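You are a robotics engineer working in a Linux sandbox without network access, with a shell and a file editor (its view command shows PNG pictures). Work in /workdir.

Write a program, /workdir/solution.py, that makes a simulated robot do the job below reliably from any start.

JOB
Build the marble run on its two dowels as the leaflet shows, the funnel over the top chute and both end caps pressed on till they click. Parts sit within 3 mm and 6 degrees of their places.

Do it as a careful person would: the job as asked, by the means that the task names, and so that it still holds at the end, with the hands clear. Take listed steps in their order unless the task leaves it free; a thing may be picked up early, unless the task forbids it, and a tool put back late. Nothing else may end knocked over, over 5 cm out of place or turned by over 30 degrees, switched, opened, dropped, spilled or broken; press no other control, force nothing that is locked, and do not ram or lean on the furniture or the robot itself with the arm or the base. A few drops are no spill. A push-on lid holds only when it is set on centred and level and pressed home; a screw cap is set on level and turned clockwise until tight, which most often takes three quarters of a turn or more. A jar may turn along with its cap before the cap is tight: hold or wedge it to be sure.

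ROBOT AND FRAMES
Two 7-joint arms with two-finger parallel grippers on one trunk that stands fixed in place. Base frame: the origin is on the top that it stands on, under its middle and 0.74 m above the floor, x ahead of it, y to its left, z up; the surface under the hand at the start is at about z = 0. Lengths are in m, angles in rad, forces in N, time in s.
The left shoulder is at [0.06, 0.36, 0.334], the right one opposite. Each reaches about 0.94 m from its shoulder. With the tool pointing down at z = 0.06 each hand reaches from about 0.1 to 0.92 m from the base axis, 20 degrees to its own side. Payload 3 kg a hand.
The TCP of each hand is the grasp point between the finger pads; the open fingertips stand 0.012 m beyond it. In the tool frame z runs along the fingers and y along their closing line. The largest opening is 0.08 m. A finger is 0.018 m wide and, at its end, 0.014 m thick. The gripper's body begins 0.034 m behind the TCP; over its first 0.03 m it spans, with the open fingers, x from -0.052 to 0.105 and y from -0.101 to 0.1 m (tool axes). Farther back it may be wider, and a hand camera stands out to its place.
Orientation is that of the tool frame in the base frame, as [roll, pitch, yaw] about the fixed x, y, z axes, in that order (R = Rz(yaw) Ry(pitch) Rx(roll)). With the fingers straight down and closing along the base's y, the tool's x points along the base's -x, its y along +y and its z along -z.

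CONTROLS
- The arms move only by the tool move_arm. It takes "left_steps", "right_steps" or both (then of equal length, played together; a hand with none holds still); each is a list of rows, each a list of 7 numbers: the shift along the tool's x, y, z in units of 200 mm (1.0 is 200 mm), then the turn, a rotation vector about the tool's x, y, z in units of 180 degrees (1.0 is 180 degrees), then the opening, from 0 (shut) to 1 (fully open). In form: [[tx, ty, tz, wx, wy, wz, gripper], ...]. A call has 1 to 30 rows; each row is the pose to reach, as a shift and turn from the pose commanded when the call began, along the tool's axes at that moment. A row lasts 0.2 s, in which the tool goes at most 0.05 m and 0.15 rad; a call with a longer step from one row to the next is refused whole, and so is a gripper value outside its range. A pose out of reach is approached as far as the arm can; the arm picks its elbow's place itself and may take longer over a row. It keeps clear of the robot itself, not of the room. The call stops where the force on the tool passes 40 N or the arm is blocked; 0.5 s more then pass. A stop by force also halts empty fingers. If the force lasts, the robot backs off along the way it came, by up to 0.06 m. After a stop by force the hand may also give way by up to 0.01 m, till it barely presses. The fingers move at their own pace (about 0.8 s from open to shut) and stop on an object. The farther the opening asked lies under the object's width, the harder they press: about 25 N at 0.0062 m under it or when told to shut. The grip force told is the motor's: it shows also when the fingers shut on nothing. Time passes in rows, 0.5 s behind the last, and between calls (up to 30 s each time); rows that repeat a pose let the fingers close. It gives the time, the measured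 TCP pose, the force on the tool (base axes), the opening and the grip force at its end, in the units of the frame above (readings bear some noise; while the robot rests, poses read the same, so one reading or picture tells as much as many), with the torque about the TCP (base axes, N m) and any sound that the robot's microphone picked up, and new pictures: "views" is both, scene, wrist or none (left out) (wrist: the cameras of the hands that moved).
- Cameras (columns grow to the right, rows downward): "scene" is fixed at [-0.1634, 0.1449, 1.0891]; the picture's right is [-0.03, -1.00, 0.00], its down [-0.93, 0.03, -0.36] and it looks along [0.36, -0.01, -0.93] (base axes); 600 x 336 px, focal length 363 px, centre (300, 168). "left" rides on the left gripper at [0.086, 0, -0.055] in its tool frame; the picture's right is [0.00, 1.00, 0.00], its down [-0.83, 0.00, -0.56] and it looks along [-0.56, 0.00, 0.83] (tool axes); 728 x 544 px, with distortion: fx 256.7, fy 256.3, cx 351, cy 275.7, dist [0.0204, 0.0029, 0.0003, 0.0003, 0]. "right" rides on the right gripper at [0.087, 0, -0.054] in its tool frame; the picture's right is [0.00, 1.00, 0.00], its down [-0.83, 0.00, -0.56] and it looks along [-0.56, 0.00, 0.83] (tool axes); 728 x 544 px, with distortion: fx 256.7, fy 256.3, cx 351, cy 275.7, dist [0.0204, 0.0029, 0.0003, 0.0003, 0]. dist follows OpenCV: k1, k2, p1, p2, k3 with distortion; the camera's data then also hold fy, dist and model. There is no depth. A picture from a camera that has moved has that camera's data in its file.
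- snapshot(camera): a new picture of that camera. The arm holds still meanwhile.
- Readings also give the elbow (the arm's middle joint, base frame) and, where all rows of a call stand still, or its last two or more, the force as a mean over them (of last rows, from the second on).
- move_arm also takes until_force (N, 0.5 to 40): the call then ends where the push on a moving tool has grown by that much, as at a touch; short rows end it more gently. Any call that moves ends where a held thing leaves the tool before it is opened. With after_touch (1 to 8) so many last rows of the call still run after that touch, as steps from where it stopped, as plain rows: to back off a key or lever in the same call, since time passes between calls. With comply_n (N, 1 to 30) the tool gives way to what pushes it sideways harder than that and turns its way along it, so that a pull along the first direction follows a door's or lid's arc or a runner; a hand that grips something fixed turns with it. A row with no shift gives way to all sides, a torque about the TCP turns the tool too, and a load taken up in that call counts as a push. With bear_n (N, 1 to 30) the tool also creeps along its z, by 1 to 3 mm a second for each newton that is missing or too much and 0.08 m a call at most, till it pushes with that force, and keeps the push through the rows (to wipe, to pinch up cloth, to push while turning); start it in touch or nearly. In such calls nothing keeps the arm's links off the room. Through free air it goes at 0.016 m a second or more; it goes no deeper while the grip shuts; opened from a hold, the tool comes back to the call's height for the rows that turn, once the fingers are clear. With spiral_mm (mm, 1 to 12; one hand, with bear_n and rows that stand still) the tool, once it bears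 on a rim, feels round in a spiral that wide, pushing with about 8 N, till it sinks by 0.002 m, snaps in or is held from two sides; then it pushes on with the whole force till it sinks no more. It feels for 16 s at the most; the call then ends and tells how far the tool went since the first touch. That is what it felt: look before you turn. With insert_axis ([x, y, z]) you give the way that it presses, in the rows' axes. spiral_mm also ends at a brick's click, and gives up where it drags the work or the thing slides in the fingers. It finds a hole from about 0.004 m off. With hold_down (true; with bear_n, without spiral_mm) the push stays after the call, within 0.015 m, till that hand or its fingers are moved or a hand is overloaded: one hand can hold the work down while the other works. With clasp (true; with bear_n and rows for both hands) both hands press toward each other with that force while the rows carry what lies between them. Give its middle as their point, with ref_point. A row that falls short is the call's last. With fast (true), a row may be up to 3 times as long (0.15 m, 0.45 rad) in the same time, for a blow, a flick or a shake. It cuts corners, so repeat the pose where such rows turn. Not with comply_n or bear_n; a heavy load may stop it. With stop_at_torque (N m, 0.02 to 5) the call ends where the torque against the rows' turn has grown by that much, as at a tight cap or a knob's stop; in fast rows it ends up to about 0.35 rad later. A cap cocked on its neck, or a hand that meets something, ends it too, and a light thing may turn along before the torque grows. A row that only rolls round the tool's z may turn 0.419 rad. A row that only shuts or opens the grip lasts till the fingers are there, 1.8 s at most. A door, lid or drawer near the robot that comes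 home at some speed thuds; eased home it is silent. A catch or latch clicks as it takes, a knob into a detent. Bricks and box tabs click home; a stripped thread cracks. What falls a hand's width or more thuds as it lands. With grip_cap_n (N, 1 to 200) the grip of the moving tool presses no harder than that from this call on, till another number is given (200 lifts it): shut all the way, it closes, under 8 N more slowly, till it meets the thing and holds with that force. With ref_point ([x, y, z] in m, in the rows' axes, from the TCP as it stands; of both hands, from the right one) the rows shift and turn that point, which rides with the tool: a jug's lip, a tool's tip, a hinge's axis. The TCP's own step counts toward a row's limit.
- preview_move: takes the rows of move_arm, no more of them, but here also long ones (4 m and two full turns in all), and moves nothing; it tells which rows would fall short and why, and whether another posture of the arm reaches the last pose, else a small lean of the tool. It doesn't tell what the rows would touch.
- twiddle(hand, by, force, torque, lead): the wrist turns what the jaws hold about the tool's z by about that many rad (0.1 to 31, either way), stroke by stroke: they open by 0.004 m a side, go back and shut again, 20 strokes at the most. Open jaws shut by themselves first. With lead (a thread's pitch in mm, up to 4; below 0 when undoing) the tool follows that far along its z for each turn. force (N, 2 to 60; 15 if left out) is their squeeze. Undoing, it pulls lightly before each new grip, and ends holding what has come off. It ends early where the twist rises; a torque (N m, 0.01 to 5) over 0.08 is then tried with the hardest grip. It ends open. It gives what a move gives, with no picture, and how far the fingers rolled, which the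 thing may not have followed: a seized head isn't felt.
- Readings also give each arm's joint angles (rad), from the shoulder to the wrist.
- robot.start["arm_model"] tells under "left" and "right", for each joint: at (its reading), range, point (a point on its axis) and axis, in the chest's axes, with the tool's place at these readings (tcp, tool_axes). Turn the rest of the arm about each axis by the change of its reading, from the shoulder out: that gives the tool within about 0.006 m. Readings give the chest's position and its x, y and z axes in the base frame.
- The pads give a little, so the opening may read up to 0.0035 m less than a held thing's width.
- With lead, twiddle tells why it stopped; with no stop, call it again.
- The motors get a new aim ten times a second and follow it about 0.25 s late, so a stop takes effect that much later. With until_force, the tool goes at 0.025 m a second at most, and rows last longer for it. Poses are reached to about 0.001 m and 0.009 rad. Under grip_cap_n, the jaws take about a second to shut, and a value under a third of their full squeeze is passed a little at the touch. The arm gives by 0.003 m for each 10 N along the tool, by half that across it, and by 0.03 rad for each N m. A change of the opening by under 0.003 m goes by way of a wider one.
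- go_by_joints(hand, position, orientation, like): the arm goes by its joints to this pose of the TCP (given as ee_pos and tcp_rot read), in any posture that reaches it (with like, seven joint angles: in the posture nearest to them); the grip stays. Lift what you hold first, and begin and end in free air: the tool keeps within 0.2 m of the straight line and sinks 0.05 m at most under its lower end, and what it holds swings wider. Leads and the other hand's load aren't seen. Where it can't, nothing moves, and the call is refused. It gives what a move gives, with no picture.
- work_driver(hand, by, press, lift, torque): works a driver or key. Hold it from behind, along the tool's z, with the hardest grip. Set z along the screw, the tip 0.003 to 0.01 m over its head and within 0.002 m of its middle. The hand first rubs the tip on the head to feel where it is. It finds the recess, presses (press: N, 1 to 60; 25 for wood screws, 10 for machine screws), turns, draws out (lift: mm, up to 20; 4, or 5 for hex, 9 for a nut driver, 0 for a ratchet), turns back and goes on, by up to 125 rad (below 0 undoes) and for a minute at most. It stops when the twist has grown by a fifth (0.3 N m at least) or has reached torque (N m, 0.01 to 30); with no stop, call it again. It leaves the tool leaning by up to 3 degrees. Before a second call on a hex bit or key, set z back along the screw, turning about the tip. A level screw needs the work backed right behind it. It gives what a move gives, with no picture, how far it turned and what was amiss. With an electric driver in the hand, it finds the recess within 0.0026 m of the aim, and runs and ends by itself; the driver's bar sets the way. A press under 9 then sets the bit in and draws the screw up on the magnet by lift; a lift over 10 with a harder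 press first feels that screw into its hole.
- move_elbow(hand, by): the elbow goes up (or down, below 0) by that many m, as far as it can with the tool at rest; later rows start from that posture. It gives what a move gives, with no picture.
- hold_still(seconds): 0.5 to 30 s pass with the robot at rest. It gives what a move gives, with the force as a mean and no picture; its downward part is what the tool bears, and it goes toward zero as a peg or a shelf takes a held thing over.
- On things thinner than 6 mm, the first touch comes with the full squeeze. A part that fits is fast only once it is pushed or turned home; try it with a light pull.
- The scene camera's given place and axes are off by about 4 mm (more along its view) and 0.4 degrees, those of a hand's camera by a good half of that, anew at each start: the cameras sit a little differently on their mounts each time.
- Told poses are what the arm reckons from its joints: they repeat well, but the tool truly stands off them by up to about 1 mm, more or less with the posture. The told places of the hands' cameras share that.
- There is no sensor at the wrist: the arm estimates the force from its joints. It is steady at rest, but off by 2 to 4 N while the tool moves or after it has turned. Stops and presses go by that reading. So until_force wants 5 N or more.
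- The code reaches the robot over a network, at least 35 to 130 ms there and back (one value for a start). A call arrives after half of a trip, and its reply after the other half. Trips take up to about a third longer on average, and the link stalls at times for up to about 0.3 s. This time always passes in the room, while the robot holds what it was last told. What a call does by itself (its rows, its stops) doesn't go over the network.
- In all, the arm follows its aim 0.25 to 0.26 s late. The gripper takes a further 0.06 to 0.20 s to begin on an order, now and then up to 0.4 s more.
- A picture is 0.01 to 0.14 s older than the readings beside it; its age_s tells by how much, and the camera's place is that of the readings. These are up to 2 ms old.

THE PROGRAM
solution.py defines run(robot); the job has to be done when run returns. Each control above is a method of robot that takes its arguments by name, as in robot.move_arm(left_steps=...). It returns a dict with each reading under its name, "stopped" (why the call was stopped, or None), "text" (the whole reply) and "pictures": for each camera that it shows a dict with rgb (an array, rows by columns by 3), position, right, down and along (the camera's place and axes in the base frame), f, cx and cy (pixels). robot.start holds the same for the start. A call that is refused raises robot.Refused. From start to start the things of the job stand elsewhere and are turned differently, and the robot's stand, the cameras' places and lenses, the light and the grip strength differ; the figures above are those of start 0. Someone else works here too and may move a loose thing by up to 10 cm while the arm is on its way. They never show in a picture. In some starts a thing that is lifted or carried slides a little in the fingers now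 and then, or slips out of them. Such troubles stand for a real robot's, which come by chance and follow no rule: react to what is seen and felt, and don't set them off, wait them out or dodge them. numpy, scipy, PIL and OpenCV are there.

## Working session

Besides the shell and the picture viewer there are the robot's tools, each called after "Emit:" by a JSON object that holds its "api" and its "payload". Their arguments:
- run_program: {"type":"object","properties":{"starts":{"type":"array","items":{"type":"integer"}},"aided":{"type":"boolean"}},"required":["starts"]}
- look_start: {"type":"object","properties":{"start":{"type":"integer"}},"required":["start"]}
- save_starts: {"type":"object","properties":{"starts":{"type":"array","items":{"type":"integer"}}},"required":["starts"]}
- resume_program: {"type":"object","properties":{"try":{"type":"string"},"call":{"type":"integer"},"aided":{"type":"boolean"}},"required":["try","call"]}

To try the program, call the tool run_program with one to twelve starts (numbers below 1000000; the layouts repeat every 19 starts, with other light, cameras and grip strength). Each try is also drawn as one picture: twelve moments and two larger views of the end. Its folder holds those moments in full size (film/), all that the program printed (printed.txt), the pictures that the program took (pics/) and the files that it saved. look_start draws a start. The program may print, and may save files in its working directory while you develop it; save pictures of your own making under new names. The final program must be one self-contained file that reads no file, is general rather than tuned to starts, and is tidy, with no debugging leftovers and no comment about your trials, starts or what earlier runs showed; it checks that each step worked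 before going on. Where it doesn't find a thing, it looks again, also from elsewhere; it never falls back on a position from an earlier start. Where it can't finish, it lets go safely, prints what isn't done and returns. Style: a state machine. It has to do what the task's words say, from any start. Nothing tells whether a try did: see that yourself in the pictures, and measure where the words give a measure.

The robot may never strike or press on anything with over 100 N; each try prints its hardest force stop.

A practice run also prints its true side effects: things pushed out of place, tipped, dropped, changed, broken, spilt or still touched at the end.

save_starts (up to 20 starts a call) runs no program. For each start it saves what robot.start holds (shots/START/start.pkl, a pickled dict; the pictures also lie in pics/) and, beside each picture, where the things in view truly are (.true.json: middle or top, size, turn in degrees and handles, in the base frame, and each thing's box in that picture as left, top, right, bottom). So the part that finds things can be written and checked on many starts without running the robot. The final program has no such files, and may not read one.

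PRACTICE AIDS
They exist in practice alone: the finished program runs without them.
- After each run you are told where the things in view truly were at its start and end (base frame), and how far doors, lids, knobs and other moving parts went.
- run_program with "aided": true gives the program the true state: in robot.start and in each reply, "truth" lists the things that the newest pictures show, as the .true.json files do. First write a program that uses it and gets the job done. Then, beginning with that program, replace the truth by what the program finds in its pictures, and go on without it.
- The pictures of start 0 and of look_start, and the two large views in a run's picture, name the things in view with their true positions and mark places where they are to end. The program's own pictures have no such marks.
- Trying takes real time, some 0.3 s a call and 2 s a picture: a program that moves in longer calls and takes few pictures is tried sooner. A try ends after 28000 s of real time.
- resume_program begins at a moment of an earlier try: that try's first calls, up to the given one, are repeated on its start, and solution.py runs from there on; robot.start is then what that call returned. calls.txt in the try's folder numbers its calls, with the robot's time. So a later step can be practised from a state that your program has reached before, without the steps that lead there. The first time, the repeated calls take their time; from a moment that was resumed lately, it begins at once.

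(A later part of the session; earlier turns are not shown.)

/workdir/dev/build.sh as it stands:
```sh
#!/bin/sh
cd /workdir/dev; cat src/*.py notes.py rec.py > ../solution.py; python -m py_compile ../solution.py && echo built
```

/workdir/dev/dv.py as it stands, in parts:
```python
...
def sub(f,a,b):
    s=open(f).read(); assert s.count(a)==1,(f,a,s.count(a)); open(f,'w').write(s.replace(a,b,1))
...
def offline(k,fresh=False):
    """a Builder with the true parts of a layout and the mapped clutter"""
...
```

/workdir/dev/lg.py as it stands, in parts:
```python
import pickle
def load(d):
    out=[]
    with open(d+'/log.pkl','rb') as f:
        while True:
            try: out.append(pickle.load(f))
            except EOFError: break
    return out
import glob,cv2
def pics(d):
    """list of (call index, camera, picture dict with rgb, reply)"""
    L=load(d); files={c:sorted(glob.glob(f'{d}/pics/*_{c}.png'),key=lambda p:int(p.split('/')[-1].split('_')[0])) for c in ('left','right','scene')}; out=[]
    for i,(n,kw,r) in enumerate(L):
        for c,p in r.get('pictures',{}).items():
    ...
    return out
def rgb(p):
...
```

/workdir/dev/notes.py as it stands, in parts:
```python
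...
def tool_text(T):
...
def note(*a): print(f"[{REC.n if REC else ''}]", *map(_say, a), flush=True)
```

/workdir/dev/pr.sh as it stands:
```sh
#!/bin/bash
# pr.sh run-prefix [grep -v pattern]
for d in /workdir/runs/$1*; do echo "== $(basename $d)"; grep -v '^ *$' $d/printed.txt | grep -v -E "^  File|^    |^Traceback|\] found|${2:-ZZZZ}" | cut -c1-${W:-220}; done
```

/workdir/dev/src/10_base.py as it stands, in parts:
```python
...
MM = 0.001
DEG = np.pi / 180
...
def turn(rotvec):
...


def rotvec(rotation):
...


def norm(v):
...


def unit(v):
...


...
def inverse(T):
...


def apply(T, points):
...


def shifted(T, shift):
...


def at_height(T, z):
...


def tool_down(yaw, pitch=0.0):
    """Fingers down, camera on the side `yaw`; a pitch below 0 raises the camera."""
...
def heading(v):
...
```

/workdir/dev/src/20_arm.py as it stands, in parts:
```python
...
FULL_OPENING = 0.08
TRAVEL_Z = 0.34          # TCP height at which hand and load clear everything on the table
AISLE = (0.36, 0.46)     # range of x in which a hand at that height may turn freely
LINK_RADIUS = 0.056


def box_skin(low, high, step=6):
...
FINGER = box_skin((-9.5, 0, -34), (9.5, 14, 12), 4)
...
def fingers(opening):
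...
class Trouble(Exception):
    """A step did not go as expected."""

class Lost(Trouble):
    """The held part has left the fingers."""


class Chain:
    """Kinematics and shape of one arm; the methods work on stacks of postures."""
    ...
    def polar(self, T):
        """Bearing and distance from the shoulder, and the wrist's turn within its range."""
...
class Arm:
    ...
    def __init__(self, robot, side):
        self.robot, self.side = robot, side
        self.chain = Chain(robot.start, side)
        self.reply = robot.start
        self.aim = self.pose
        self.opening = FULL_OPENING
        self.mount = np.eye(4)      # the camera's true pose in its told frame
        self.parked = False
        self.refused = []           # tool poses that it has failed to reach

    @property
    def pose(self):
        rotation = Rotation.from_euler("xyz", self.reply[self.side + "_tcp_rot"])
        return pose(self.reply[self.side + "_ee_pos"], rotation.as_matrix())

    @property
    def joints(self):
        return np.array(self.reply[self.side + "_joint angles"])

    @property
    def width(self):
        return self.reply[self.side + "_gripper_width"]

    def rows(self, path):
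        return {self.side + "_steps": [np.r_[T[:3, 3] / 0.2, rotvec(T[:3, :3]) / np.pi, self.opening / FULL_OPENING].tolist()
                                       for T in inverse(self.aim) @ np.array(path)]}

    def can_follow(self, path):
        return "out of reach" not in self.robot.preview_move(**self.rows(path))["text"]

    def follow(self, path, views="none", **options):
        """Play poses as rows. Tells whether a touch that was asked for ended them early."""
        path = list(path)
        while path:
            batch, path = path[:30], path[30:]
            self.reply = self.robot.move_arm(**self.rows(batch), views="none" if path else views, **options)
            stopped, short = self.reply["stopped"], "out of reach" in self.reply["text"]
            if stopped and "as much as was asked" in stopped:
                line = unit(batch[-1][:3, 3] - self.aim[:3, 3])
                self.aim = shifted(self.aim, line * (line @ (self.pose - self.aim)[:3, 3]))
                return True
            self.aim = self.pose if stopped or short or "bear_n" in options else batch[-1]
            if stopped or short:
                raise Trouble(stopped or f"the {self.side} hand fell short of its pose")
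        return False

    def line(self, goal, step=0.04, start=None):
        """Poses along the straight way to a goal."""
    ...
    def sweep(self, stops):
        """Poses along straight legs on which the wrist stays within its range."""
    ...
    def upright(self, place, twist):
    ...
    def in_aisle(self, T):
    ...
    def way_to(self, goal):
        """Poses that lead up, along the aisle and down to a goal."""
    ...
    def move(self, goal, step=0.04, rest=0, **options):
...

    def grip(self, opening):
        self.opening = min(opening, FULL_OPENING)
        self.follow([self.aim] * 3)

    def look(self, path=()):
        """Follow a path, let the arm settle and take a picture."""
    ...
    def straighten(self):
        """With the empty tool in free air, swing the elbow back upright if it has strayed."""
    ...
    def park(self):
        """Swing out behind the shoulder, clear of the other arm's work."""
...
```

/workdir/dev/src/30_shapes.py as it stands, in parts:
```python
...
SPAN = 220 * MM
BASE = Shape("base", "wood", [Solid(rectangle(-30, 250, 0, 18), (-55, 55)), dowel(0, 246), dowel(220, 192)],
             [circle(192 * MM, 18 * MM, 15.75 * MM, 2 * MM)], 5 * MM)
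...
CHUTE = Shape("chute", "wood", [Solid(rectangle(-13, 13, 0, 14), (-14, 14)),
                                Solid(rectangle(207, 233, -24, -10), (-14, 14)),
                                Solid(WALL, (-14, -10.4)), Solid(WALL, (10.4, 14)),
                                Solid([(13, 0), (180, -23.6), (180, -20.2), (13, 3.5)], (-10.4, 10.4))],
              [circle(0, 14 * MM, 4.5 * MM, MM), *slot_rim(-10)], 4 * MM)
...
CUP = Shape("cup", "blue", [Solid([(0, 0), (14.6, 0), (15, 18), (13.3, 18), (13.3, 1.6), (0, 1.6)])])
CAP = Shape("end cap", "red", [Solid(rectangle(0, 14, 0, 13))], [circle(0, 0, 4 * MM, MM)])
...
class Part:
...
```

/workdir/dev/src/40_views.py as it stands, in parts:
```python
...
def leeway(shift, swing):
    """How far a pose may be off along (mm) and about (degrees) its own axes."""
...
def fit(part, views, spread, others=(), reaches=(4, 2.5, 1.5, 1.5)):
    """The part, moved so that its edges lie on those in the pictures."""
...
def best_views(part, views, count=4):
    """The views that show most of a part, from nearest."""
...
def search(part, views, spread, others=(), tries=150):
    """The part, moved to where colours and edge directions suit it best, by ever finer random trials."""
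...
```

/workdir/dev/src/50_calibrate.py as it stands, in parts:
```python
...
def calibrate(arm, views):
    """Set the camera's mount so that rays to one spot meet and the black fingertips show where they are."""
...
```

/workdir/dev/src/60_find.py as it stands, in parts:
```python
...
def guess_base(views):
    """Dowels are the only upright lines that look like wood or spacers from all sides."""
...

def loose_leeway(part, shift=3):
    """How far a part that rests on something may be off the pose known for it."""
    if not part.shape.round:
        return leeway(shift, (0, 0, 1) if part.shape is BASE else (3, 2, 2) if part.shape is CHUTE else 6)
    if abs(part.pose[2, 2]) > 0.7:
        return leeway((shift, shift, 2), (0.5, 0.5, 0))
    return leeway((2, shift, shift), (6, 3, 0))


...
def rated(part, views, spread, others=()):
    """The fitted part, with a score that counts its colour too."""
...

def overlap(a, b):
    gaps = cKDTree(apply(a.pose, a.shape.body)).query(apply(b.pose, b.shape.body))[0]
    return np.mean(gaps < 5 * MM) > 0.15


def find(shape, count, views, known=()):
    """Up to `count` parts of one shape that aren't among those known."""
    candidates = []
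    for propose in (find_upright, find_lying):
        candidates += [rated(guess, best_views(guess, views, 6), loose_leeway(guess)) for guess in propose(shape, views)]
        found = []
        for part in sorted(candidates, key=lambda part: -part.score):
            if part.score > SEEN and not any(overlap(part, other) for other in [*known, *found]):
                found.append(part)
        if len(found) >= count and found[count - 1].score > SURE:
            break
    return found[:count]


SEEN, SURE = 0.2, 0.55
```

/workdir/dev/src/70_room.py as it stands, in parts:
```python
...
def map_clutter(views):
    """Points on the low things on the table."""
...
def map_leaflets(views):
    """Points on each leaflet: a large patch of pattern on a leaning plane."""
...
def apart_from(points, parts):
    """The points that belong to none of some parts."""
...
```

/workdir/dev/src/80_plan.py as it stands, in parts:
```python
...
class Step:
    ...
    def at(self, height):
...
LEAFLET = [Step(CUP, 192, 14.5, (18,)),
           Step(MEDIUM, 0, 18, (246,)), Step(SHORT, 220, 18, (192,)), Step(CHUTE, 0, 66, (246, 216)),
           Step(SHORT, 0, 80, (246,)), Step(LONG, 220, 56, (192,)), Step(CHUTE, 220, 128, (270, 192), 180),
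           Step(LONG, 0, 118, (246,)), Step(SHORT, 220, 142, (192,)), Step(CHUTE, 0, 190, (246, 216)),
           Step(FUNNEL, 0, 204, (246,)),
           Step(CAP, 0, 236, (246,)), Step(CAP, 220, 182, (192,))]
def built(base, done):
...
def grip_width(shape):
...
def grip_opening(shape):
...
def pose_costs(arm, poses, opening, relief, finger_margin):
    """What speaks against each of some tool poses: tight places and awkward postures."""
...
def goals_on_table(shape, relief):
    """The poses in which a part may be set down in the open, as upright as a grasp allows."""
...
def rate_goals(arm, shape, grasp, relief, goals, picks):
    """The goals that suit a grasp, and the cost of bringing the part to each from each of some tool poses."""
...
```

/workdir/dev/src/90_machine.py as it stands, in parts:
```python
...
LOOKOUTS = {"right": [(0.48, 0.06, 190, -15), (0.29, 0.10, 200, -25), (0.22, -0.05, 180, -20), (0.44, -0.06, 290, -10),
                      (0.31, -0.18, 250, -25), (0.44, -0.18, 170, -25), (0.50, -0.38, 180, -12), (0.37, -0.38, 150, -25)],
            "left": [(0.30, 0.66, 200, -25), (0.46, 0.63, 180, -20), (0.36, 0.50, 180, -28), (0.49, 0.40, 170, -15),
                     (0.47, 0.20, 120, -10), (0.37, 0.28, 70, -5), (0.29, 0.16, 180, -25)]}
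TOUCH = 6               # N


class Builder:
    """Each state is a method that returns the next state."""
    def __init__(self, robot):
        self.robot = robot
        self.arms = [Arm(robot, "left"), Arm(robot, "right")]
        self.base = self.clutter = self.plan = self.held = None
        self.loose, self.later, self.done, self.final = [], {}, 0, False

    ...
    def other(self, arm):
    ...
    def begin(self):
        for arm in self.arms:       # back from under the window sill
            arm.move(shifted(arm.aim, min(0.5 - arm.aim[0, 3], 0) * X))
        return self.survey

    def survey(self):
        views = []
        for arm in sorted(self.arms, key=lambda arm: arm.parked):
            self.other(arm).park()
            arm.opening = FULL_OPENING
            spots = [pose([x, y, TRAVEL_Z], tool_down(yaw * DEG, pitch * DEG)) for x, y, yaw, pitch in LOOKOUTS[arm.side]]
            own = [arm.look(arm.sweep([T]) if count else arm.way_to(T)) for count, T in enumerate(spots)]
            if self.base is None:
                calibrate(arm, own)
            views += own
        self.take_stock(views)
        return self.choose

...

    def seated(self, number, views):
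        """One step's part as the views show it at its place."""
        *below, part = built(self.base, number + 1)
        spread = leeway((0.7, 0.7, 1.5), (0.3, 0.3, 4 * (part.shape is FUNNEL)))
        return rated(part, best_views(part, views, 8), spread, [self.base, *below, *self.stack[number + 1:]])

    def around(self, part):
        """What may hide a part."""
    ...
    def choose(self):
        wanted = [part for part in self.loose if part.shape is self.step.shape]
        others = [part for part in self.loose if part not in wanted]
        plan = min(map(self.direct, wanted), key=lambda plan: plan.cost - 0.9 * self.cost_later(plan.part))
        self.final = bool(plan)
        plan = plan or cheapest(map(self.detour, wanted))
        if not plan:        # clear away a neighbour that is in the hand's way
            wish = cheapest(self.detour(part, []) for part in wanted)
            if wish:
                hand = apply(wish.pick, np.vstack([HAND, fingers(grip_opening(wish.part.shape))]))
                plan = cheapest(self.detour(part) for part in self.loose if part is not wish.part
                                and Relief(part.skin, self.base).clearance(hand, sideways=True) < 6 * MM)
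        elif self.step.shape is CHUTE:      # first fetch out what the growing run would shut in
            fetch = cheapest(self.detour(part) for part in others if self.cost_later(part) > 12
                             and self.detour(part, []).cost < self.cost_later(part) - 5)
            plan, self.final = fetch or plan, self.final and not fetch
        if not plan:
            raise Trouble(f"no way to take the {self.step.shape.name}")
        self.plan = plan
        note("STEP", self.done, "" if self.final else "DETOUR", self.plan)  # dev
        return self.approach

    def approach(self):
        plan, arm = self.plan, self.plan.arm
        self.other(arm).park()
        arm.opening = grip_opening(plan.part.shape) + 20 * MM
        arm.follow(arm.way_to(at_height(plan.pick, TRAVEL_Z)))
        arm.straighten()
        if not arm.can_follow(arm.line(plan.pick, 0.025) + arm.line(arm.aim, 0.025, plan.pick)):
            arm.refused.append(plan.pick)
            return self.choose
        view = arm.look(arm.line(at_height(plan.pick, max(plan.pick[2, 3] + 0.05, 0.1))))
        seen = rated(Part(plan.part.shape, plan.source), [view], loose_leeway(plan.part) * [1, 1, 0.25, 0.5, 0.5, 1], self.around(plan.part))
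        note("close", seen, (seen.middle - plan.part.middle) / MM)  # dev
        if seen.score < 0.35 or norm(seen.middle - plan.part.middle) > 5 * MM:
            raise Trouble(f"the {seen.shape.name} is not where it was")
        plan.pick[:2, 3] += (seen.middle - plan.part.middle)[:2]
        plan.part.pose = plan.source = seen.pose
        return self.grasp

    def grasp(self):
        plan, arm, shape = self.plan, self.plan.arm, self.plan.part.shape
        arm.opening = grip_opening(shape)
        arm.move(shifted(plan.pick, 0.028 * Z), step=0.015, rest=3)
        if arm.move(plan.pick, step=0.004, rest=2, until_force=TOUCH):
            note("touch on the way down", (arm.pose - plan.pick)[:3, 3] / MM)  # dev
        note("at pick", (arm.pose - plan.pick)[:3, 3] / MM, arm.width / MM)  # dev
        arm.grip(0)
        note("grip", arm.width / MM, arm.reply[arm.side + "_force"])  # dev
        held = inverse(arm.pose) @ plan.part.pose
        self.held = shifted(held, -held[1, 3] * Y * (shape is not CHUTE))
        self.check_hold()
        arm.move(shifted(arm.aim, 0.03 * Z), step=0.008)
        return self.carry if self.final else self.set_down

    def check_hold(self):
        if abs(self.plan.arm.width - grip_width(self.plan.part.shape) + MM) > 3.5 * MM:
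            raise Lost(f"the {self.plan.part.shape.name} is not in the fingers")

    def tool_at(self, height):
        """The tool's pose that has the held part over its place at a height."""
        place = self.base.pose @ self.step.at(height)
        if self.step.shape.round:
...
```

```bash
cd /workdir/dev; for r in 012 013 014; do W=200 ./pr.sh $r | grep -E -A12 "^==|STEP 0" | grep -E "==|cup|entry|down|base" | head -40; done; python - <<'EOF'
import lg
L=lg.load('../runs/016_start23')
r=L[7][2]; print(r.keys()); print(r['text'])
L=lg.load('../runs/012_start21')
for n,kw,r in L[-6:]: print(n,{k:v for k,v in r.items() if 'gripper' in k or k in('time_s','stopped','heard','left_ee_pos','right_ee_pos')})
EOF
```

```text
== 012_start19
<run_path>.Trouble: no way to take the cup
== 012_start21
[24] STEP 0 left cup cost 7.3 pick [227  89  20] yaw 120 pitch -20 grasp [ 0  0 20] yaw 0 pitch -20 spin 45
[30] close cup [225.7  89.5   8.6] [ -0.1  -0.2 120. ] sc 0.47 <err [-0.3  0.5 -0.4] y-26 t0> [-1.1  0.  -0. ]
== 012_start23
[24] STEP 0 left cup cost 7.1 pick [266  18  20] yaw 0 pitch -35 grasp [ 0  0 20] yaw 0 pitch -35 spin -60
[31] close cup [264.8  19.4   8.8] [0.2 0.  0. ] sc 0.69 <err [-0.2  0.4 -0.2] y-37 t0> [-1.1  1.   0.1]
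== 013_start23
<run_path>.Trouble: no way to take the cup
== 013_start4
<run_path>.Trouble: no way to take the cup
== 014_start19
[24] STEP 0 DETOUR left cup cost 7.9 pick [ 96 -14  19] yaw 170 pitch -37 grasp [-2  0 18] yaw 0 pitch -37 to [177 -36  18] yaw 150 pitch -37
[30] close cup [ 94.1 -13.7   9.9] [ -0.2   0.3 170. ] sc 0.22 <err [ 0.1 -0.7  0.9] y116 t0> [-0.1 -0.  -0.1]
<run_path>.Trouble: the cup is not where it was
== 014_start23
[24] STEP 0  left cup cost 6.5 pick [264  18  18] yaw 360 pitch -21 grasp [-2  0 18] yaw 0 pitch -21 to [364 -35  34] yaw 315 pitch -21
[31] close cup [264.7  19.2   8.8] [ 0.2 -0.  -0. ] sc 0.62 <err [-0.3  0.2 -0.2] y-37 t0> [-1.4  0.9  0.1]
[37] in hand cup [365.6 -36.4  50.3] [  0.2   0.2 -44.9] sc 0.71 <err [-0.4  0.6  0.3] y-82 t0> [0.2 0.7 1.1] [ 0.3  0.4 -0. ] 29.00
[37] base base [364.8  45.7 124.1] [ -0.   -0.1 -90. ] sc 0.73 <err [-0.2  0.7  1.1] y-90 t0> [-0.7  0.3  0.4]
[40] entry False [-0.5 -0.2 -0. ] [-0.8, -1.1, 0.6]
[41] down False [-0.5 -0.2 -0. ] [-0.9, 0.2, 2.0]
[43] verify cup [365.6 -36.3  23.6] [  0.2   0.4 -90. ] sc 0.74 <err [-0.4  0.7  0.6] y-81 t0> [ 0.9  0.2 -1.6]
== 014_start4
[24] STEP 0  left cup cost 5.8 pick [263  19  19] yaw 360 pitch -21 grasp [-2  0 18] yaw 0 pitch -21 to [364 -35  34] yaw 308 pitch -21
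[31] close cup [265.1  18.   10. ] [0.  0.1 0. ] sc 0.70 <err [-0.9 -0.   1. ] y-37 t0> [ 0.  -0.7 -0.1]
[37] in hand cup [364.5 -36.9  49.8] [  0.5   0.1 -52.3] sc 0.74 <err [0.5 0.1 0.8] y-90 t0> [ 0.1 -0.3 -0.9] [ 0.5  0.  -0. ] 28.80
[37] base base [365.2  45.  124.1] [ -0.  -0. -90.] sc 0.75 <err [0.2 0.  1.1] y-90 t0> [ 0.5 -0.4 -0.3]
[40] entry False [-0.  -0.1  0.4] [0.5, -0.7, 1.1]
[41] down False [ 0.1 -0.1 -1.1] [0.0, -0.3, -0.1]
[43] verify cup [365.2 -37.1  23.4] [ -0.    0.5 -90. ] sc 0.77 <err [ 0.2 -0.1  0.4] y-90 t0> [-0.   0.  -1.8]
dict_keys(['stopped', 'text', 'time_s', 'left_ee_pos', 'left_tcp_rot', 'left_force', 'left_mean force', 'left_moment', 'left_gripper_width', 'left_gripper_force', 'left_joint angles', 'left_elbow', 'right_ee_pos', 'right_tcp_rot', 'right_force', 'right_mean force', 'right_moment', 'right_gripper_width', 'right_gripper_force', 'right_joint angles', 'right_elbow', "right joints allow a turn about the tool's z of", 'chest position', 'chest axes', 'heard', 'truth', 'pictures'])
time_s: 798.3
left_ee_pos: [-0.299, 0.6629, 0.3397]
left_tcp_rot: [3.14, -0.001, -0.698]
left_force: [4.5, 2.7, -1.9]
left_mean force: [4.67, 2.38, -1.84]
left_moment: [-0.23, 0.08, 0.18]
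left_gripper_width: 0.08
left_gripper_force: 0.0
left_joint angles: [-2.426, -0.237, -0.014, 2.313, -0.005, 1.066, 0.005]
left_elbow: [0.0551, 0.3631, 0.661]
right_ee_pos: [0.3646, 0.1565, 0.2624]
right_tcp_rot: [-3.137, 0.033, 3.138]
right_force: [-1.3, -4.9, 12.9]
right_mean force: [-1.74, -4.88, 12.77]
right_moment: [0.23, 0.24, -0.07]
right_gripper_width: 0.0
right_gripper_force: 33.2
right_joint angles: [1.103, 0.218, -0.061, 1.974, -0.023, 0.937, 1.061]
right_elbow: [0.1319, -0.2291, 0.6249]
right joints allow a turn about the tool's z of: [1.047, -4.712]
chest position: [0.0, 0.0, 0.3339]
chest axes: [[1.0, 0.0, 0.0001], [0.0, 1.0, 0.0001], [-0.0001, -0.0001, 1.0]]
heard: snap
move_arm {'stopped': None, 'time_s': 128.3, 'left_ee_pos': [0.2254, 0.0891, 0.0197], 'left_gripper_width': 0.04, 'left_gripper_force': 0.1, 'right_ee_pos': [-0.299, -0.6625, 0.3398], 'right_gripper_width': 0.0801, 'right_gripper_force': 0.2}
move_arm {'stopped': None, 'time_s': 129.7, 'left_ee_pos': [0.2255, 0.0891, 0.0198], 'left_gripper_width': 0.029, 'left_gripper_force': 37.1, 'right_ee_pos': [-0.2989, -0.6625, 0.3398], 'right_gripper_width': 0.0801, 'right_gripper_force': 0.0}
move_arm {'stopped': None, 'time_s': 131.2, 'left_ee_pos': [0.2258, 0.0898, 0.0499], 'left_gripper_width': 0.029, 'left_gripper_force': 36.9, 'right_ee_pos': [-0.2989, -0.6625, 0.3398], 'right_gripper_width': 0.0801, 'right_gripper_force': 0.0}
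move_arm {'stopped': None, 'time_s': 137.8, 'left_ee_pos': [0.3623, 0.0402, 0.3399], 'left_gripper_width': 0.029, 'left_gripper_force': 36.8, 'right_ee_pos': [-0.2989, -0.6625, 0.3398], 'right_gripper_width': 0.0801, 'right_gripper_force': 0.1}
move_arm {'stopped': None, 'time_s': 144.6, 'left_ee_pos': [0.3659, -0.0362, 0.3404], 'left_gripper_width': 0.0288, 'left_gripper_force': 0.1, 'right_ee_pos': [-0.2989, -0.6625, 0.3397], 'right_gripper_width': 0.0801, 'right_gripper_force': 0.1, 'heard': 'thud'}
move_arm {'stopped': 'stopped in row 3 (left hand): the held thing left the tool; the commanded pose is now the measured one', 'time_s': 145.8, 'left_ee_pos': [0.3657, -0.0359, 0.3296], 'left_gripper_width': 0.0, 'left_gripper_force': 29.0, 'right_ee_pos': [-0.2988, -0.6624, 0.3398], 'right_gripper_width': 0.0801, 'right_gripper_force': 0.0}
```

```bash
cd /workdir/dev; cp -r src src_v1; python - <<'EOF'
from dv import sub
f='src/20_arm.py'
sub(f,'''class Lost(Trouble):
    """The held part has left the fingers."""


''','')
sub(f,'''        self.refused = []           # tool poses that it has failed to reach
''','''        self.refused = []           # tool poses that it has failed to reach
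        self.sounds = ""            # what has been heard while it moved
''')
sub(f,'''    def rows(self, path):''','''    @property
    def force(self):
        return np.array(self.reply[self.side + "_force"])

    @property
    def holding(self):
        return self.opening == 0 and self.width > 3 * MM and self.reply[self.side + "_gripper_force"] > 5

    def rows(self, path):''')
sub(f,'''return "out of reach" not in self.robot.preview_move(**self.rows(path))["text"]''','''return "every row is in reach" in self.robot.preview_move(**self.rows(path))["text"]''')
sub(f,'''            stopped, short = self.reply''','''            self.sounds += self.reply.get("heard") or ""
            stopped, short = self.reply''')
sub(f,'''    def grip(self, opening):''','''    def lower(self, goal, step):
        """Go gently down to a goal. Tells how far above it the tool has come to rest."""
        for _ in range(2):      # a first touch may be the force reading's noise
            if not self.move(goal, step, rest=2, until_force=TOUCH):
                break
        return (self.pose - goal)[2, 3]

    def grip(self, opening):''')
sub(f,'''LINK_RADIUS = 0.056
''','''LINK_RADIUS = 0.056
TOUCH = 6                # N
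''')
s=open('src/90_machine.py').read()
a=s.index('    def approach(self):')
s=s[:a]+'''    def approach(self):
        plan, arm, part = self.plan, self.plan.arm, self.plan.part
        self.engage(arm)
        arm.opening = grip_opening(part.shape) + 20 * MM
        arm.follow(arm.way_to(at_height(plan.pick, TRAVEL_Z)))
        arm.straighten()
        if not arm.can_follow(arm.line(plan.pick, 0.025) + arm.line(arm.aim, 0.025, plan.pick)):
            arm.refused.append(plan.pick)
            raise Trouble(f"the {arm.side} arm can't get at the {part.shape.name} that way", self.choose)
        view = arm.look(arm.line(at_height(plan.pick, max(plan.pick[2, 3] + 0.05, 0.1))))
        seen = refound(Part(part.shape, plan.source), [view], loose_leeway(part, height=0.7), self.around(part))
        note("close", seen, (seen.middle - plan.part.middle) / MM)  # dev
        if seen.score < FAIR or norm(seen.middle - part.middle) > 7 * MM:
            self.doubted.append(part)
            raise Trouble(f"the {part.shape.name} is not where it was seen")
        plan.pick[:2, 3] += (seen.middle - part.middle)[:2]
        part.pose = plan.source = seen.pose
        return self.grasp

    def grasp(self):
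        plan, arm, shape = self.plan, self.arm, self.plan.part.shape
        arm.opening = grip_opening(shape)
        arm.move(shifted(plan.pick, 0.028 * Z), step=0.015, rest=3)
        if arm.lower(plan.pick, 0.004) > 4 * MM:
            arm.refused.append(plan.pick)
            raise Trouble(f"the fingers met something on their way round the {shape.name}")
        note("at pick", (arm.pose - plan.pick)[:3, 3] / MM, arm.width / MM)  # dev
        arm.grip(0)
        note("grip", arm.width / MM, arm.force)  # dev
        if abs(arm.width - grip_width(shape) + MM) > 3.5 * MM:
            arm.grip(max(arm.width + 5 * MM, grip_opening(shape)))
            raise Trouble(f"the fingers missed the {shape.name}")
        held = inverse(arm.pose) @ plan.part.pose
        self.held = shifted(held, -held[1, 3] * Y * (shape is not CHUTE))
        arm.move(shifted(arm.aim, 0.03 * Z), step=0.008)
        self.misses = 0
        return self.carry if self.final else self.set_down

    def check_hold(self):
        if not self.arm.holding:
            raise Trouble(f"the {self.plan.part.shape.name} has slipped")

    def in_hand(self, view):
        """The held part as a picture shows it."""
        self.check_hold()
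        shape = self.plan.part.shape
        expected = Part(shape, view.tool @ self.held)
        spread = leeway((4, 0.7, 4), (0.7, 6, 0 if shape.round else 0.7 if shape is CHUTE else 5))
        part = fit(expected, [view], spread * [1, 1, 1, 0.3, 0.02, 1])
        for scale in (1, 3):
            slid = fit(search(expected, [view], spread * [scale, 1, scale, 1, scale, 1]), [view], spread * [1, 1, 1, 1, 0.3, 1])
            note("   slid?", part.score, slid.score, rotvec((inverse(expected.pose) @ slid.pose)[:3, :3]) / DEG)  # dev
            part = slid if slid.score > part.score + 0.04 * (scale > 1 or shape.round) else part
        change = inverse(expected.pose) @ part.pose  # dev
        note("in hand", part, change[:3, 3] / MM, rotvec(change[:3, :3]) / DEG, self.arm.width / MM)  # dev
        if part.score < FAIR:
            raise Trouble(f"the {shape.name} sits awry in the fingers", self.put_aside)
        self.held = inverse(view.tool) @ part.pose
        return part

    def retarget(self, goals):
        """Aim at the goal that suits the part as it now sits in the fingers. Tells whether there is one."""
        plan, arm = self.plan, self.arm
        ends, (costs,) = rate_goals(arm, plan.part.shape, inverse(self.held), self.relief(arm, plan.part, self.done),
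                                    goals, arm.aim[None])
        if costs.min(initial=np.inf) == np.inf:
            return False
        plan.goal = ends[costs.argmin()]
        return True

    def put_aside(self):
        plan = self.plan
        if not self.retarget(goals_on_table(plan.part.shape, self.relief(self.arm, plan.part, self.done))):
            plan.goal = plan.source
        self.set_down()
        return self.survey

    def set_down(self):
        plan, arm = self.plan, self.arm
        down = plan.goal @ inverse(self.held)
        arm.follow(arm.way_to(shifted(down, 0.03 * Z)))
        self.check_hold()
        arm.lower(down, 0.003)
        self.let_go()
        view = arm.look(arm.line(shifted(arm.aim, 0.07 * Z), 0.015))
        part = Part(plan.part.shape, plan.goal)
        part = refound(part, [view], loose_leeway(part, height=0.7), self.around(plan.part))
        note("set down", part)  # dev
        if part.score < FAIR:
            raise Trouble(f"the {part.shape.name} did not stay as it was set down")
        self.loose[self.loose.index(plan.part)] = part
        return self.choose

    def let_go(self):
        self.arm.grip(grip_opening(self.plan.part.shape))
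        self.held = None

    def tool_at(self, height):
        """The tool's pose that has the held part over its place at a height."""
        place = shifted(self.base.pose @ self.step.at(height), RETRY_SHIFTS[self.misses])
        if self.step.shape.round:
            place = pose(place[:3, 3], self.plan.goal[:3, :3])
        return place @ inverse(self.held)

    def vantages(self, over):
        """Poses near the one over the part's place from which the camera sees the dowels."""
        if self.step.shape is CUP:
            return [over]
        back = -0.06 * unit(np.cross(over[:3, 1], -Z))
        groups = [[x * X for x in np.linspace(far, 0, 4)] for far in (-0.13, 0.11)] if self.step.shape is CHUTE \\
            else [[0.03 * Z + share * back for share in (1, 0.5, -0.5, 0)], [0 * X]]
        relief, spots = self.relief(self.arm, self.plan.part, self.done), []
        for shifts in groups:
            poses = np.array([shifted(over, shift) for shift in shifts])
            costs = np.minimum(pose_costs(self.arm, poses, 0, relief, -np.inf), 99)
            spots.append(poses[np.argmax(costs < min(costs[-1] + 3, 90))] if costs.min() < 90 else over)
        return spots

    def carry(self):
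        plan, arm, step = self.plan, self.arm, self.step
        spots = self.vantages(self.tool_at(step.entries[0] + HOVER))
        views = [arm.look(arm.line(T) if count or self.misses else arm.way_to(T)) for count, T in enumerate(spots)]
        part = self.in_hand(views[-1])
        slide = inverse(plan.source) @ plan.pick @ self.held
        if (norm(slide[:3, 3]) > 5 * MM or norm(rotvec(slide[:3, :3])[:2]) > 4 * DEG) and not self.retarget(plan.goals):
            raise Trouble(f"the {step.shape.name} has slid too far in the fingers", self.put_aside)
        flat = Part(BASE, at_height(self.base.pose, 0))
        base = fit(flat, views, leeway((3, 3, 1), (0.3, 0.3, 1)), [part, *self.stack])
        note("base", base, (base.pose - self.base.pose)[:3, 3] / MM)  # dev
        if base.score < FAIR:
            raise Trouble("the base is not where it was", self.put_aside)
        tip, level = step.at(step.entries[0])[:3, 3], turn(heading(base.pose[:3, 0]) * Z)
        self.base = Part(BASE, pose(apply(base.pose, tip) - level @ tip, level))
        note("level", self.base)  # dev
        return self.insert

    def insert(self):
        arm, step = self.arm, self.step
        arm.move(self.tool_at(step.entries[0] + HOVER), rest=1)
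        arm.sounds = ""
        for entry in step.entries:
            depth = min(7, entry - step.seat + 1)
            arm.move(self.tool_at(entry + 10), step=0.012)
            arm.move(self.tool_at(entry + 4), step=0.006, rest=3)
            short = arm.lower(self.tool_at(entry - depth), 0.0015)
            note("entry", short / MM, (arm.pose - arm.aim)[:3, 3] / MM, arm.force)  # dev
            if step.shape is CHUTE:     # it would sooner turn in the fingers than push back
                tilt = self.in_hand(arm.look()).pose[2, 0]
                short += abs(tilt) * SPAN / 2
            if short > 0.55 * depth * MM:
                raise Trouble(f"the {step.shape.name} did not go on")
        short = arm.lower(self.tool_at(step.release), 0.005)
        note("down", short / MM, (arm.pose - self.tool_at(step.release))[:3, 3] / MM, arm.force)  # dev
        if short > 4 * MM:
            raise Trouble(f"the {step.shape.name} stuck on its way down")
        self.let_go()
        return self.verify

    def verify(self):
        arm, views = self.arm, []
        for spot in (shifted(arm.aim, 0.04 * Z), arm.in_aisle(arm.aim)):
            views.append(arm.look(arm.way_to(spot) if views else arm.line(spot)))
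            note("verify", self.seated(self.done, views[-1:]))  # dev
            if self.seated(self.done, views[-1:]).score > FAIR:
                return self.advance
        raise Trouble(f"the {self.step.shape.name} is not to be seen at its place")

    @property
    def clicked(self):
        return self.arm.sounds.rfind("snap") > self.arm.sounds.rfind("pop")

    def advance(self):
        if self.step.shape is CAP and not self.clicked:
            return self.press
        self.loose = [part for part in self.loose if part is not self.plan.part]
        self.done += 1
        self.setbacks, self.arm.sounds = 0, ""
        return self.choose if self.done < len(LEAFLET) else self.finish

    def press(self):
        """Push the cap home with the shut fingertips, which can't pull it off again."""
        arm = self.plan.arm
        self.engage(arm)
        home = apply(self.base.pose @ self.step.at(self.step.seat), (CAP.high[2] + FINGER[:, 2].max()) * Z)
        over = arm.upright(home + 0.03 * Z, arm.chain.polar(self.plan.goal @ inverse(self.plan.source) @ self.plan.pick)[2])
        arm.opening = 0
        arm.follow(arm.way_to(over))
        for depth in range(-6, 24, 2):
            arm.move(pose(home - depth * MM * Z, over[:3, :3]), step=0.006 if depth < -4 else 0.001, rest=2)
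            note("press", depth, (arm.pose[:3, 3] - home) / MM, arm.force)  # dev
            if self.clicked or arm.force[2] > 30:
                break
        arm.move(over, step=0.005)
        arm.grip(grip_opening(CAP))
        if not self.clicked:
            raise Trouble("the end cap did not click")
        return self.advance

    def recover(self):
        """Get clear after a trouble; then try again with what is held, or look round."""
        arm = self.arm
        arm.grip(arm.opening)       # shut fingers close on nothing if the part is gone
        if not arm.holding:
            self.held = None
            arm.move(at_height(arm.aim, TRAVEL_Z), step=0.02)
            return self.survey
        if not self.final or self.misses + 1 == len(RETRY_SHIFTS):
            return self.put_aside
        self.misses += 1
        arm.move(at_height(arm.aim, TRAVEL_Z), step=0.01)
        return self.carry

    def finish(self):
        self.arm.park()
        print("The marble run is built.")

    def give_up(self):
        print("Not done:", ", ".join(step.shape.name for step in LEAFLET[self.done:]))


def run(robot):
    builder = Builder(robot)
    state = builder.begin
    while state:
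        try:
            state = state()
        except (Trouble, robot.Refused) as trouble:
            print("Trouble:", trouble.args[0])
            builder.setbacks += 1
            state = builder.give_up if builder.setbacks > PATIENCE else (*trouble.args[1:], builder.recover)[0]
'''
s=s.replace('''TOUCH = 6               # N
''','''HOVER = 22              # mm over its entry at which a part is sized up
RETRY_SHIFTS = np.array([(0, 0, 0), (0, 0, 0), (1.5, 0, 0), (-1.5, 0, 0), (0, 1.5, 0), (0, -1.5, 0)]) * MM
PATIENCE = 4            # troubles borne in one step
''')
s=s.replace('''self.base = self.clutter = self.plan = self.held = None
        self.loose, self.later, self.done, self.final = [], {}, 0, False''','''self.arm = self.base = self.clutter = self.plan = self.held = None
        self.loose, self.doubted, self.later, self.final = [], [], {}, False
        self.done = self.surveys = self.setbacks = self.misses = 0''')
s=s.replace('''        for arm in self.arms:       # back from under the window sill
            arm.move(shifted(arm.aim, min(0.5 - arm.aim[0, 3], 0) * X))
''','''        for self.arm in self.arms:       # back from under the window sill
            self.arm.move(shifted(self.arm.aim, min(0.5 - self.arm.aim[0, 3], 0) * X))
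''')
a=s.index('    def survey(self):'); b=s.index('    def seated(')
s=s[:a]+'''    def engage(self, arm):
        """Make one arm the working one and get the other out of its way."""
        self.arm = self.other(arm)
        self.arm.park()
        self.arm = arm

    def survey(self):
        views, shift = [], turn(2.4 * self.surveys * Z) @ X * [0.015, 0.04, 0] * (self.surveys > 0)
        self.surveys += 1
        for arm in sorted(self.arms, key=lambda arm: arm.parked):
            self.engage(arm)
            arm.opening = FULL_OPENING
            spots = [pose(shift + [x, y, TRAVEL_Z], tool_down(yaw * DEG, pitch * DEG))
                     for x, y, yaw, pitch in LOOKOUTS[arm.side]]
            own = [arm.look(arm.sweep([T]) if count else arm.way_to(T)) for count, T in enumerate(spots)]
            if self.base is None:
                calibrate(arm, own)
            views += own
        return self.take_stock(views)

    def take_stock(self, views):
        bases = [rated(guess, best_views(guess, views, 8), loose_leeway(guess), built(guess, self.done))
                 for guess in guess_base(views) + [self.base] * bool(self.base)]
        for part in bases: note("found", part)  # dev
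        base = max(bases, key=lambda base: base.score, default=Part(BASE, None))
        if base.score < FAIR:
            raise Trouble("the base is not to be seen")
        self.base, self.loose, self.later = base, [], {}
        if self.surveys == 1: self.done = max([0] + [n + 1 for n in range(11) if self.seated(n, views).score > 0.42])  # dev
        placed = bool(self.plan) and self.seated(self.done, views).score > FAIR
        note("seated", self.seated(self.done, views))  # dev
        stack = built(base, self.done + placed)
        for shape, count in Counter(step.shape for step in LEAFLET[len(stack):]).items():
            self.loose += find(shape, count, views, stack, self.doubted)
        self.clutter = np.vstack([apart_from(map_clutter(views), [base, *stack, *self.loose]), *map_leaflets(views)])
        for part in self.loose: note("found", part)  # dev
        return self.advance if placed else self.choose

'''+s[b:]
s=s.replace('''        others = [part for part in self.loose if part not in wanted]
''','''        if not wanted:
            raise Trouble(f"no {self.step.shape.name} is to be seen")
        others = [part for part in self.loose if part not in wanted]
''')
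open('src/90_machine.py','w').write(s)
f='src/60_find.py'
sub(f,'''def loose_leeway(part, shift=3):
    """How far a part that rests on something may be off the pose known for it."""
    if not part.shape.round:
        return leeway(shift, (0, 0, 1) if part.shape is BASE else (3, 2, 2) if part.shape is CHUTE else 6)
    if abs(part.pose[2, 2]) > 0.7:
        return leeway((shift, shift, 2), (0.5, 0.5, 0))
    return leeway((2, shift, shift), (6, 3, 0))
''','''def loose_leeway(part, height=2):
    """How far a part that rests on something may be off the pose known for it."""
    upness = np.abs(part.pose[2, :3])
    shift = 3 + (height - 3) * upness ** 2
    if not part.shape.round:
        return leeway(shift, (0, 0, 1) if part.shape is BASE else (2, 1.5, 2) if part.shape is CHUTE else 5)
    return leeway(shift, (0.5, 0.5, 0) if upness[2] > 0.99 else (3 + 3 * upness) * [1, 1, 0])
''')
sub(f,'''def overlap(a, b):''','''def refound(part, views, spread, others):
    """The part as it shows near the pose known for it."""
    return max((rated(guess, views, spread, others) for guess in (part, search(part, views, spread, others))),
               key=lambda found: found.score)


def overlap(a, b):''')
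sub(f,'''def find(shape, count, views, known=()):
    """Up to `count` parts of one shape that aren't among those known."""''','''def find(shape, count, views, known=(), doubted=()):
    """Up to `count` parts of one shape that aren't among those known; those doubted before count for less."""''')
sub(f,'''        candidates += [rated(guess, best_views(guess, views, 6), loose_leeway(guess)) for guess in propose(shape, views)]
''','''        for guess in propose(shape, views):
            part = rated(guess, best_views(guess, views, 6), loose_leeway(guess))
            part.score *= 0.7 ** sum(other.shape is shape and norm(other.middle - part.middle) < 8 * MM for other in doubted)
            candidates.append(part)
''')
sub(f,'SEEN, SURE = 0.2, 0.55','SEEN, FAIR, SURE = 0.2, 0.3, 0.55')
EOF
cat >> notes.py <<'EOF'
EOF
./build.sh; cat t11.py t12.py
```

```text
built
import dv
from dv import *
import sys
dv.note=lambda *a:None
for k in map(int,sys.argv[1:]):
    b=offline(k); o=f'{k:2d}'; t=time.time(); n=0
    try:
      while b.done<13 and n<22:
        b.choose(); p=b.plan; b.loose.remove(p.part); n+=1
        if b.final: b.done+=1; o+=f' {p.part.shape.name[:2]}{p.arm.side[0].upper()}{p.cost:.0f}'
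        else: b.loose.append(Part(p.part.shape,p.goal)); o+=f' [{p.part.shape.name[:2]}{p.arm.side[0].upper()}{p.cost:.0f}>{p.goal[0,3]*1000:.0f},{p.goal[1,3]*1000:.0f}]'
    except Trouble as e: o+=' FAIL '+str(e)
    print(o,f'{time.time()-t:.0f}s',flush=True)
# t12.py k step relx rely : why a pick fails
from dv import *
import sys
ims=[]
for arg in sys.argv[1:]:
  k,i,x,y=map(int,arg.split(',')); b=offline(k); b.done=i; P=b.base.middle*[1,1,0]+np.array([x,y,0])*MM
  part=min(b.loose,key=lambda p:norm((p.middle-P)[:2])); s=part.shape; op=grip_opening(s); print(k,desc(part))
  alike=[Part(s,part.pose@sp) for sp in spins(10 if s.round else 360)]; R=[]
  rels=[b.relief(a,part) for a in b.arms]; rel=rels[0]
  for G,c in grasps(s):
    for one in alike:
        T=one.pose@G
        if T[2,2]>-.45 or abs(T[2,1])>.4: continue
        T=lifted_off(T,one); h=rel.clearance(apply(T,HAND)); f=rel.clearance(apply(T,fingers(op)),True); R.append((min(h,f+.002)*100+h+f,h,f,T))
  R.sort(key=lambda r:-r[0])
  for _,h,f,T in R[:5]:
    o=f'   {tool_text(T)} h{h*1000:.0f} f{f*1000:.0f}'
    for arm,rel in zip(b.arms,rels):
        o+=' '+arm.side[0]
        for U in (T,at_height(T,TRAVEL_Z)):
            q,ok=arm.chain.solve(U[None]); l=rel.clearance((arm.chain.links(q)[0,-7:,None]+LINK_SKIN).reshape(-1,3)); o+=f' {l*1000:.0f}' if ok[0] else ' X'
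    print(o)
  H=rel.grown[:,:,0]; im=cv2.applyColorMap(np.clip(H*2000+10,0,255).astype(np.uint8),cv2.COLORMAP_TURBO); im[H==0]=0
  im[rel.cells(part.skin)]=255
  if R:
    pts=apply(R[0][3],np.vstack([HAND,fingers(op)])); c=rel.cells(pts); im[c]=im[c]*.6+70; bad=pts[:,2]<H[c]+.002; im[rel.cells(pts[bad])]=(255,0,255)
  u,v=rel.cells(part.middle); im=np.pad(im,((80,80),(80,80),(0,0)))[u:u+160,v:v+160][::-1,::-1]
  ims.append(label(cv2.resize(im,None,fx=2.4,fy=2.4,interpolation=0),arg))
grid(ims,min(4,len(ims)))
```

```bash
cd /workdir/dev; python - <<'EOF'
from dv import sub
f='src/90_machine.py'
sub(f,'placed = bool(self.plan) and','placed = self.offered and')
sub(f,'self.loose, self.doubted, self.later, self.final = [], [], {}, False','self.loose, self.doubted, self.later = [], [], {}\n        self.final = self.offered = False')
sub(f,'''        self.setbacks, self.arm.sounds = 0, ""
''','''        self.setbacks, self.offered, self.arm.sounds = 0, False, ""
''')
sub(f,'''        spots = self.vantages(''','''        self.offered = True
        spots = self.vantages(''')
sub(f,'''        arm.grip(arm.opening)       # shut''','''        if arm.holding and self.held is None:
            self.let_go()
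        arm.grip(arm.opening)       # shut''')
EOF
./build.sh; python t11.py 4; python - <<'EOF'
import dv
from dv import *
dv.note=lambda *a:None
b=offline(4)
for n in range(13):
    b.choose(); p=b.plan; b.arm=p.arm; b.held=inverse(p.pick)@p.source; over=b.tool_at(b.step.entries[0]+HOVER)
    print(n,tool_text(over),[np.round((T-over)[:3,3]/MM) for T in b.vantages(over)], b.retarget(p.goals), b.retarget(goals_on_table(p.part.shape,b.relief(b.arm,p.part,b.done))))
    b.loose.remove(p.part); b.done+=1
EOF
```

```text
built
 4 cuL6 meL1 shL2 chR6 shL3 loL1 chR6 loL0 shL6 chR1 fuR3 enR0 enL1 52s
0 [364 -35  58] yaw 308 pitch -21 [array([0., 0., 0.])] True True
1 [365 155 302] yaw 60 pitch -0 [array([-30., -52.,  30.]), array([0., 0., 0.])] True True
2 [365 -65 229] yaw 150 pitch 14 [array([ 52., -30.,  30.]), array([0., 0., 0.])] True True
3 [365  65 272] yaw 270 pitch -0 [array([-130.,    0.,    0.]), array([110.,   0.,   0.])] True True
4 [365 155 283] yaw 330 pitch -0 [array([-52.,  30.,  30.]), array([0., 0., 0.])] True True
5 [365 -65 272] yaw 180 pitch -0 [array([60.,  0., 30.]), array([0., 0., 0.])] True True
6 [365  35 295] yaw 270 pitch -20 [array([-130.,    0.,    0.]), array([110.,   0.,   0.])] True True
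7 [365 155 326] yaw 225 pitch 0 [array([42., 42., 30.]), array([0., 0., 0.])] True True
8 [365 -65 229] yaw 60 pitch 14 [array([-30., -52.,  30.]), array([0., 0., 0.])] True True
9 [365  35 268] yaw 270 pitch -20 [array([-130.,    0.,    0.]), array([110.,   0.,   0.])] True True
10 [365 155 289] yaw 240 pitch -35 [array([15., 26., 30.]), array([0., 0., 0.])] True True
11 [365 155 282] yaw 195 pitch -0 [array([58., 16., 30.]), array([0., 0., 0.])] True True
12 [365 -65 230] yaw 345 pitch 21 [array([-58.,  16.,  30.]), array([0., 0., 0.])] True True
```

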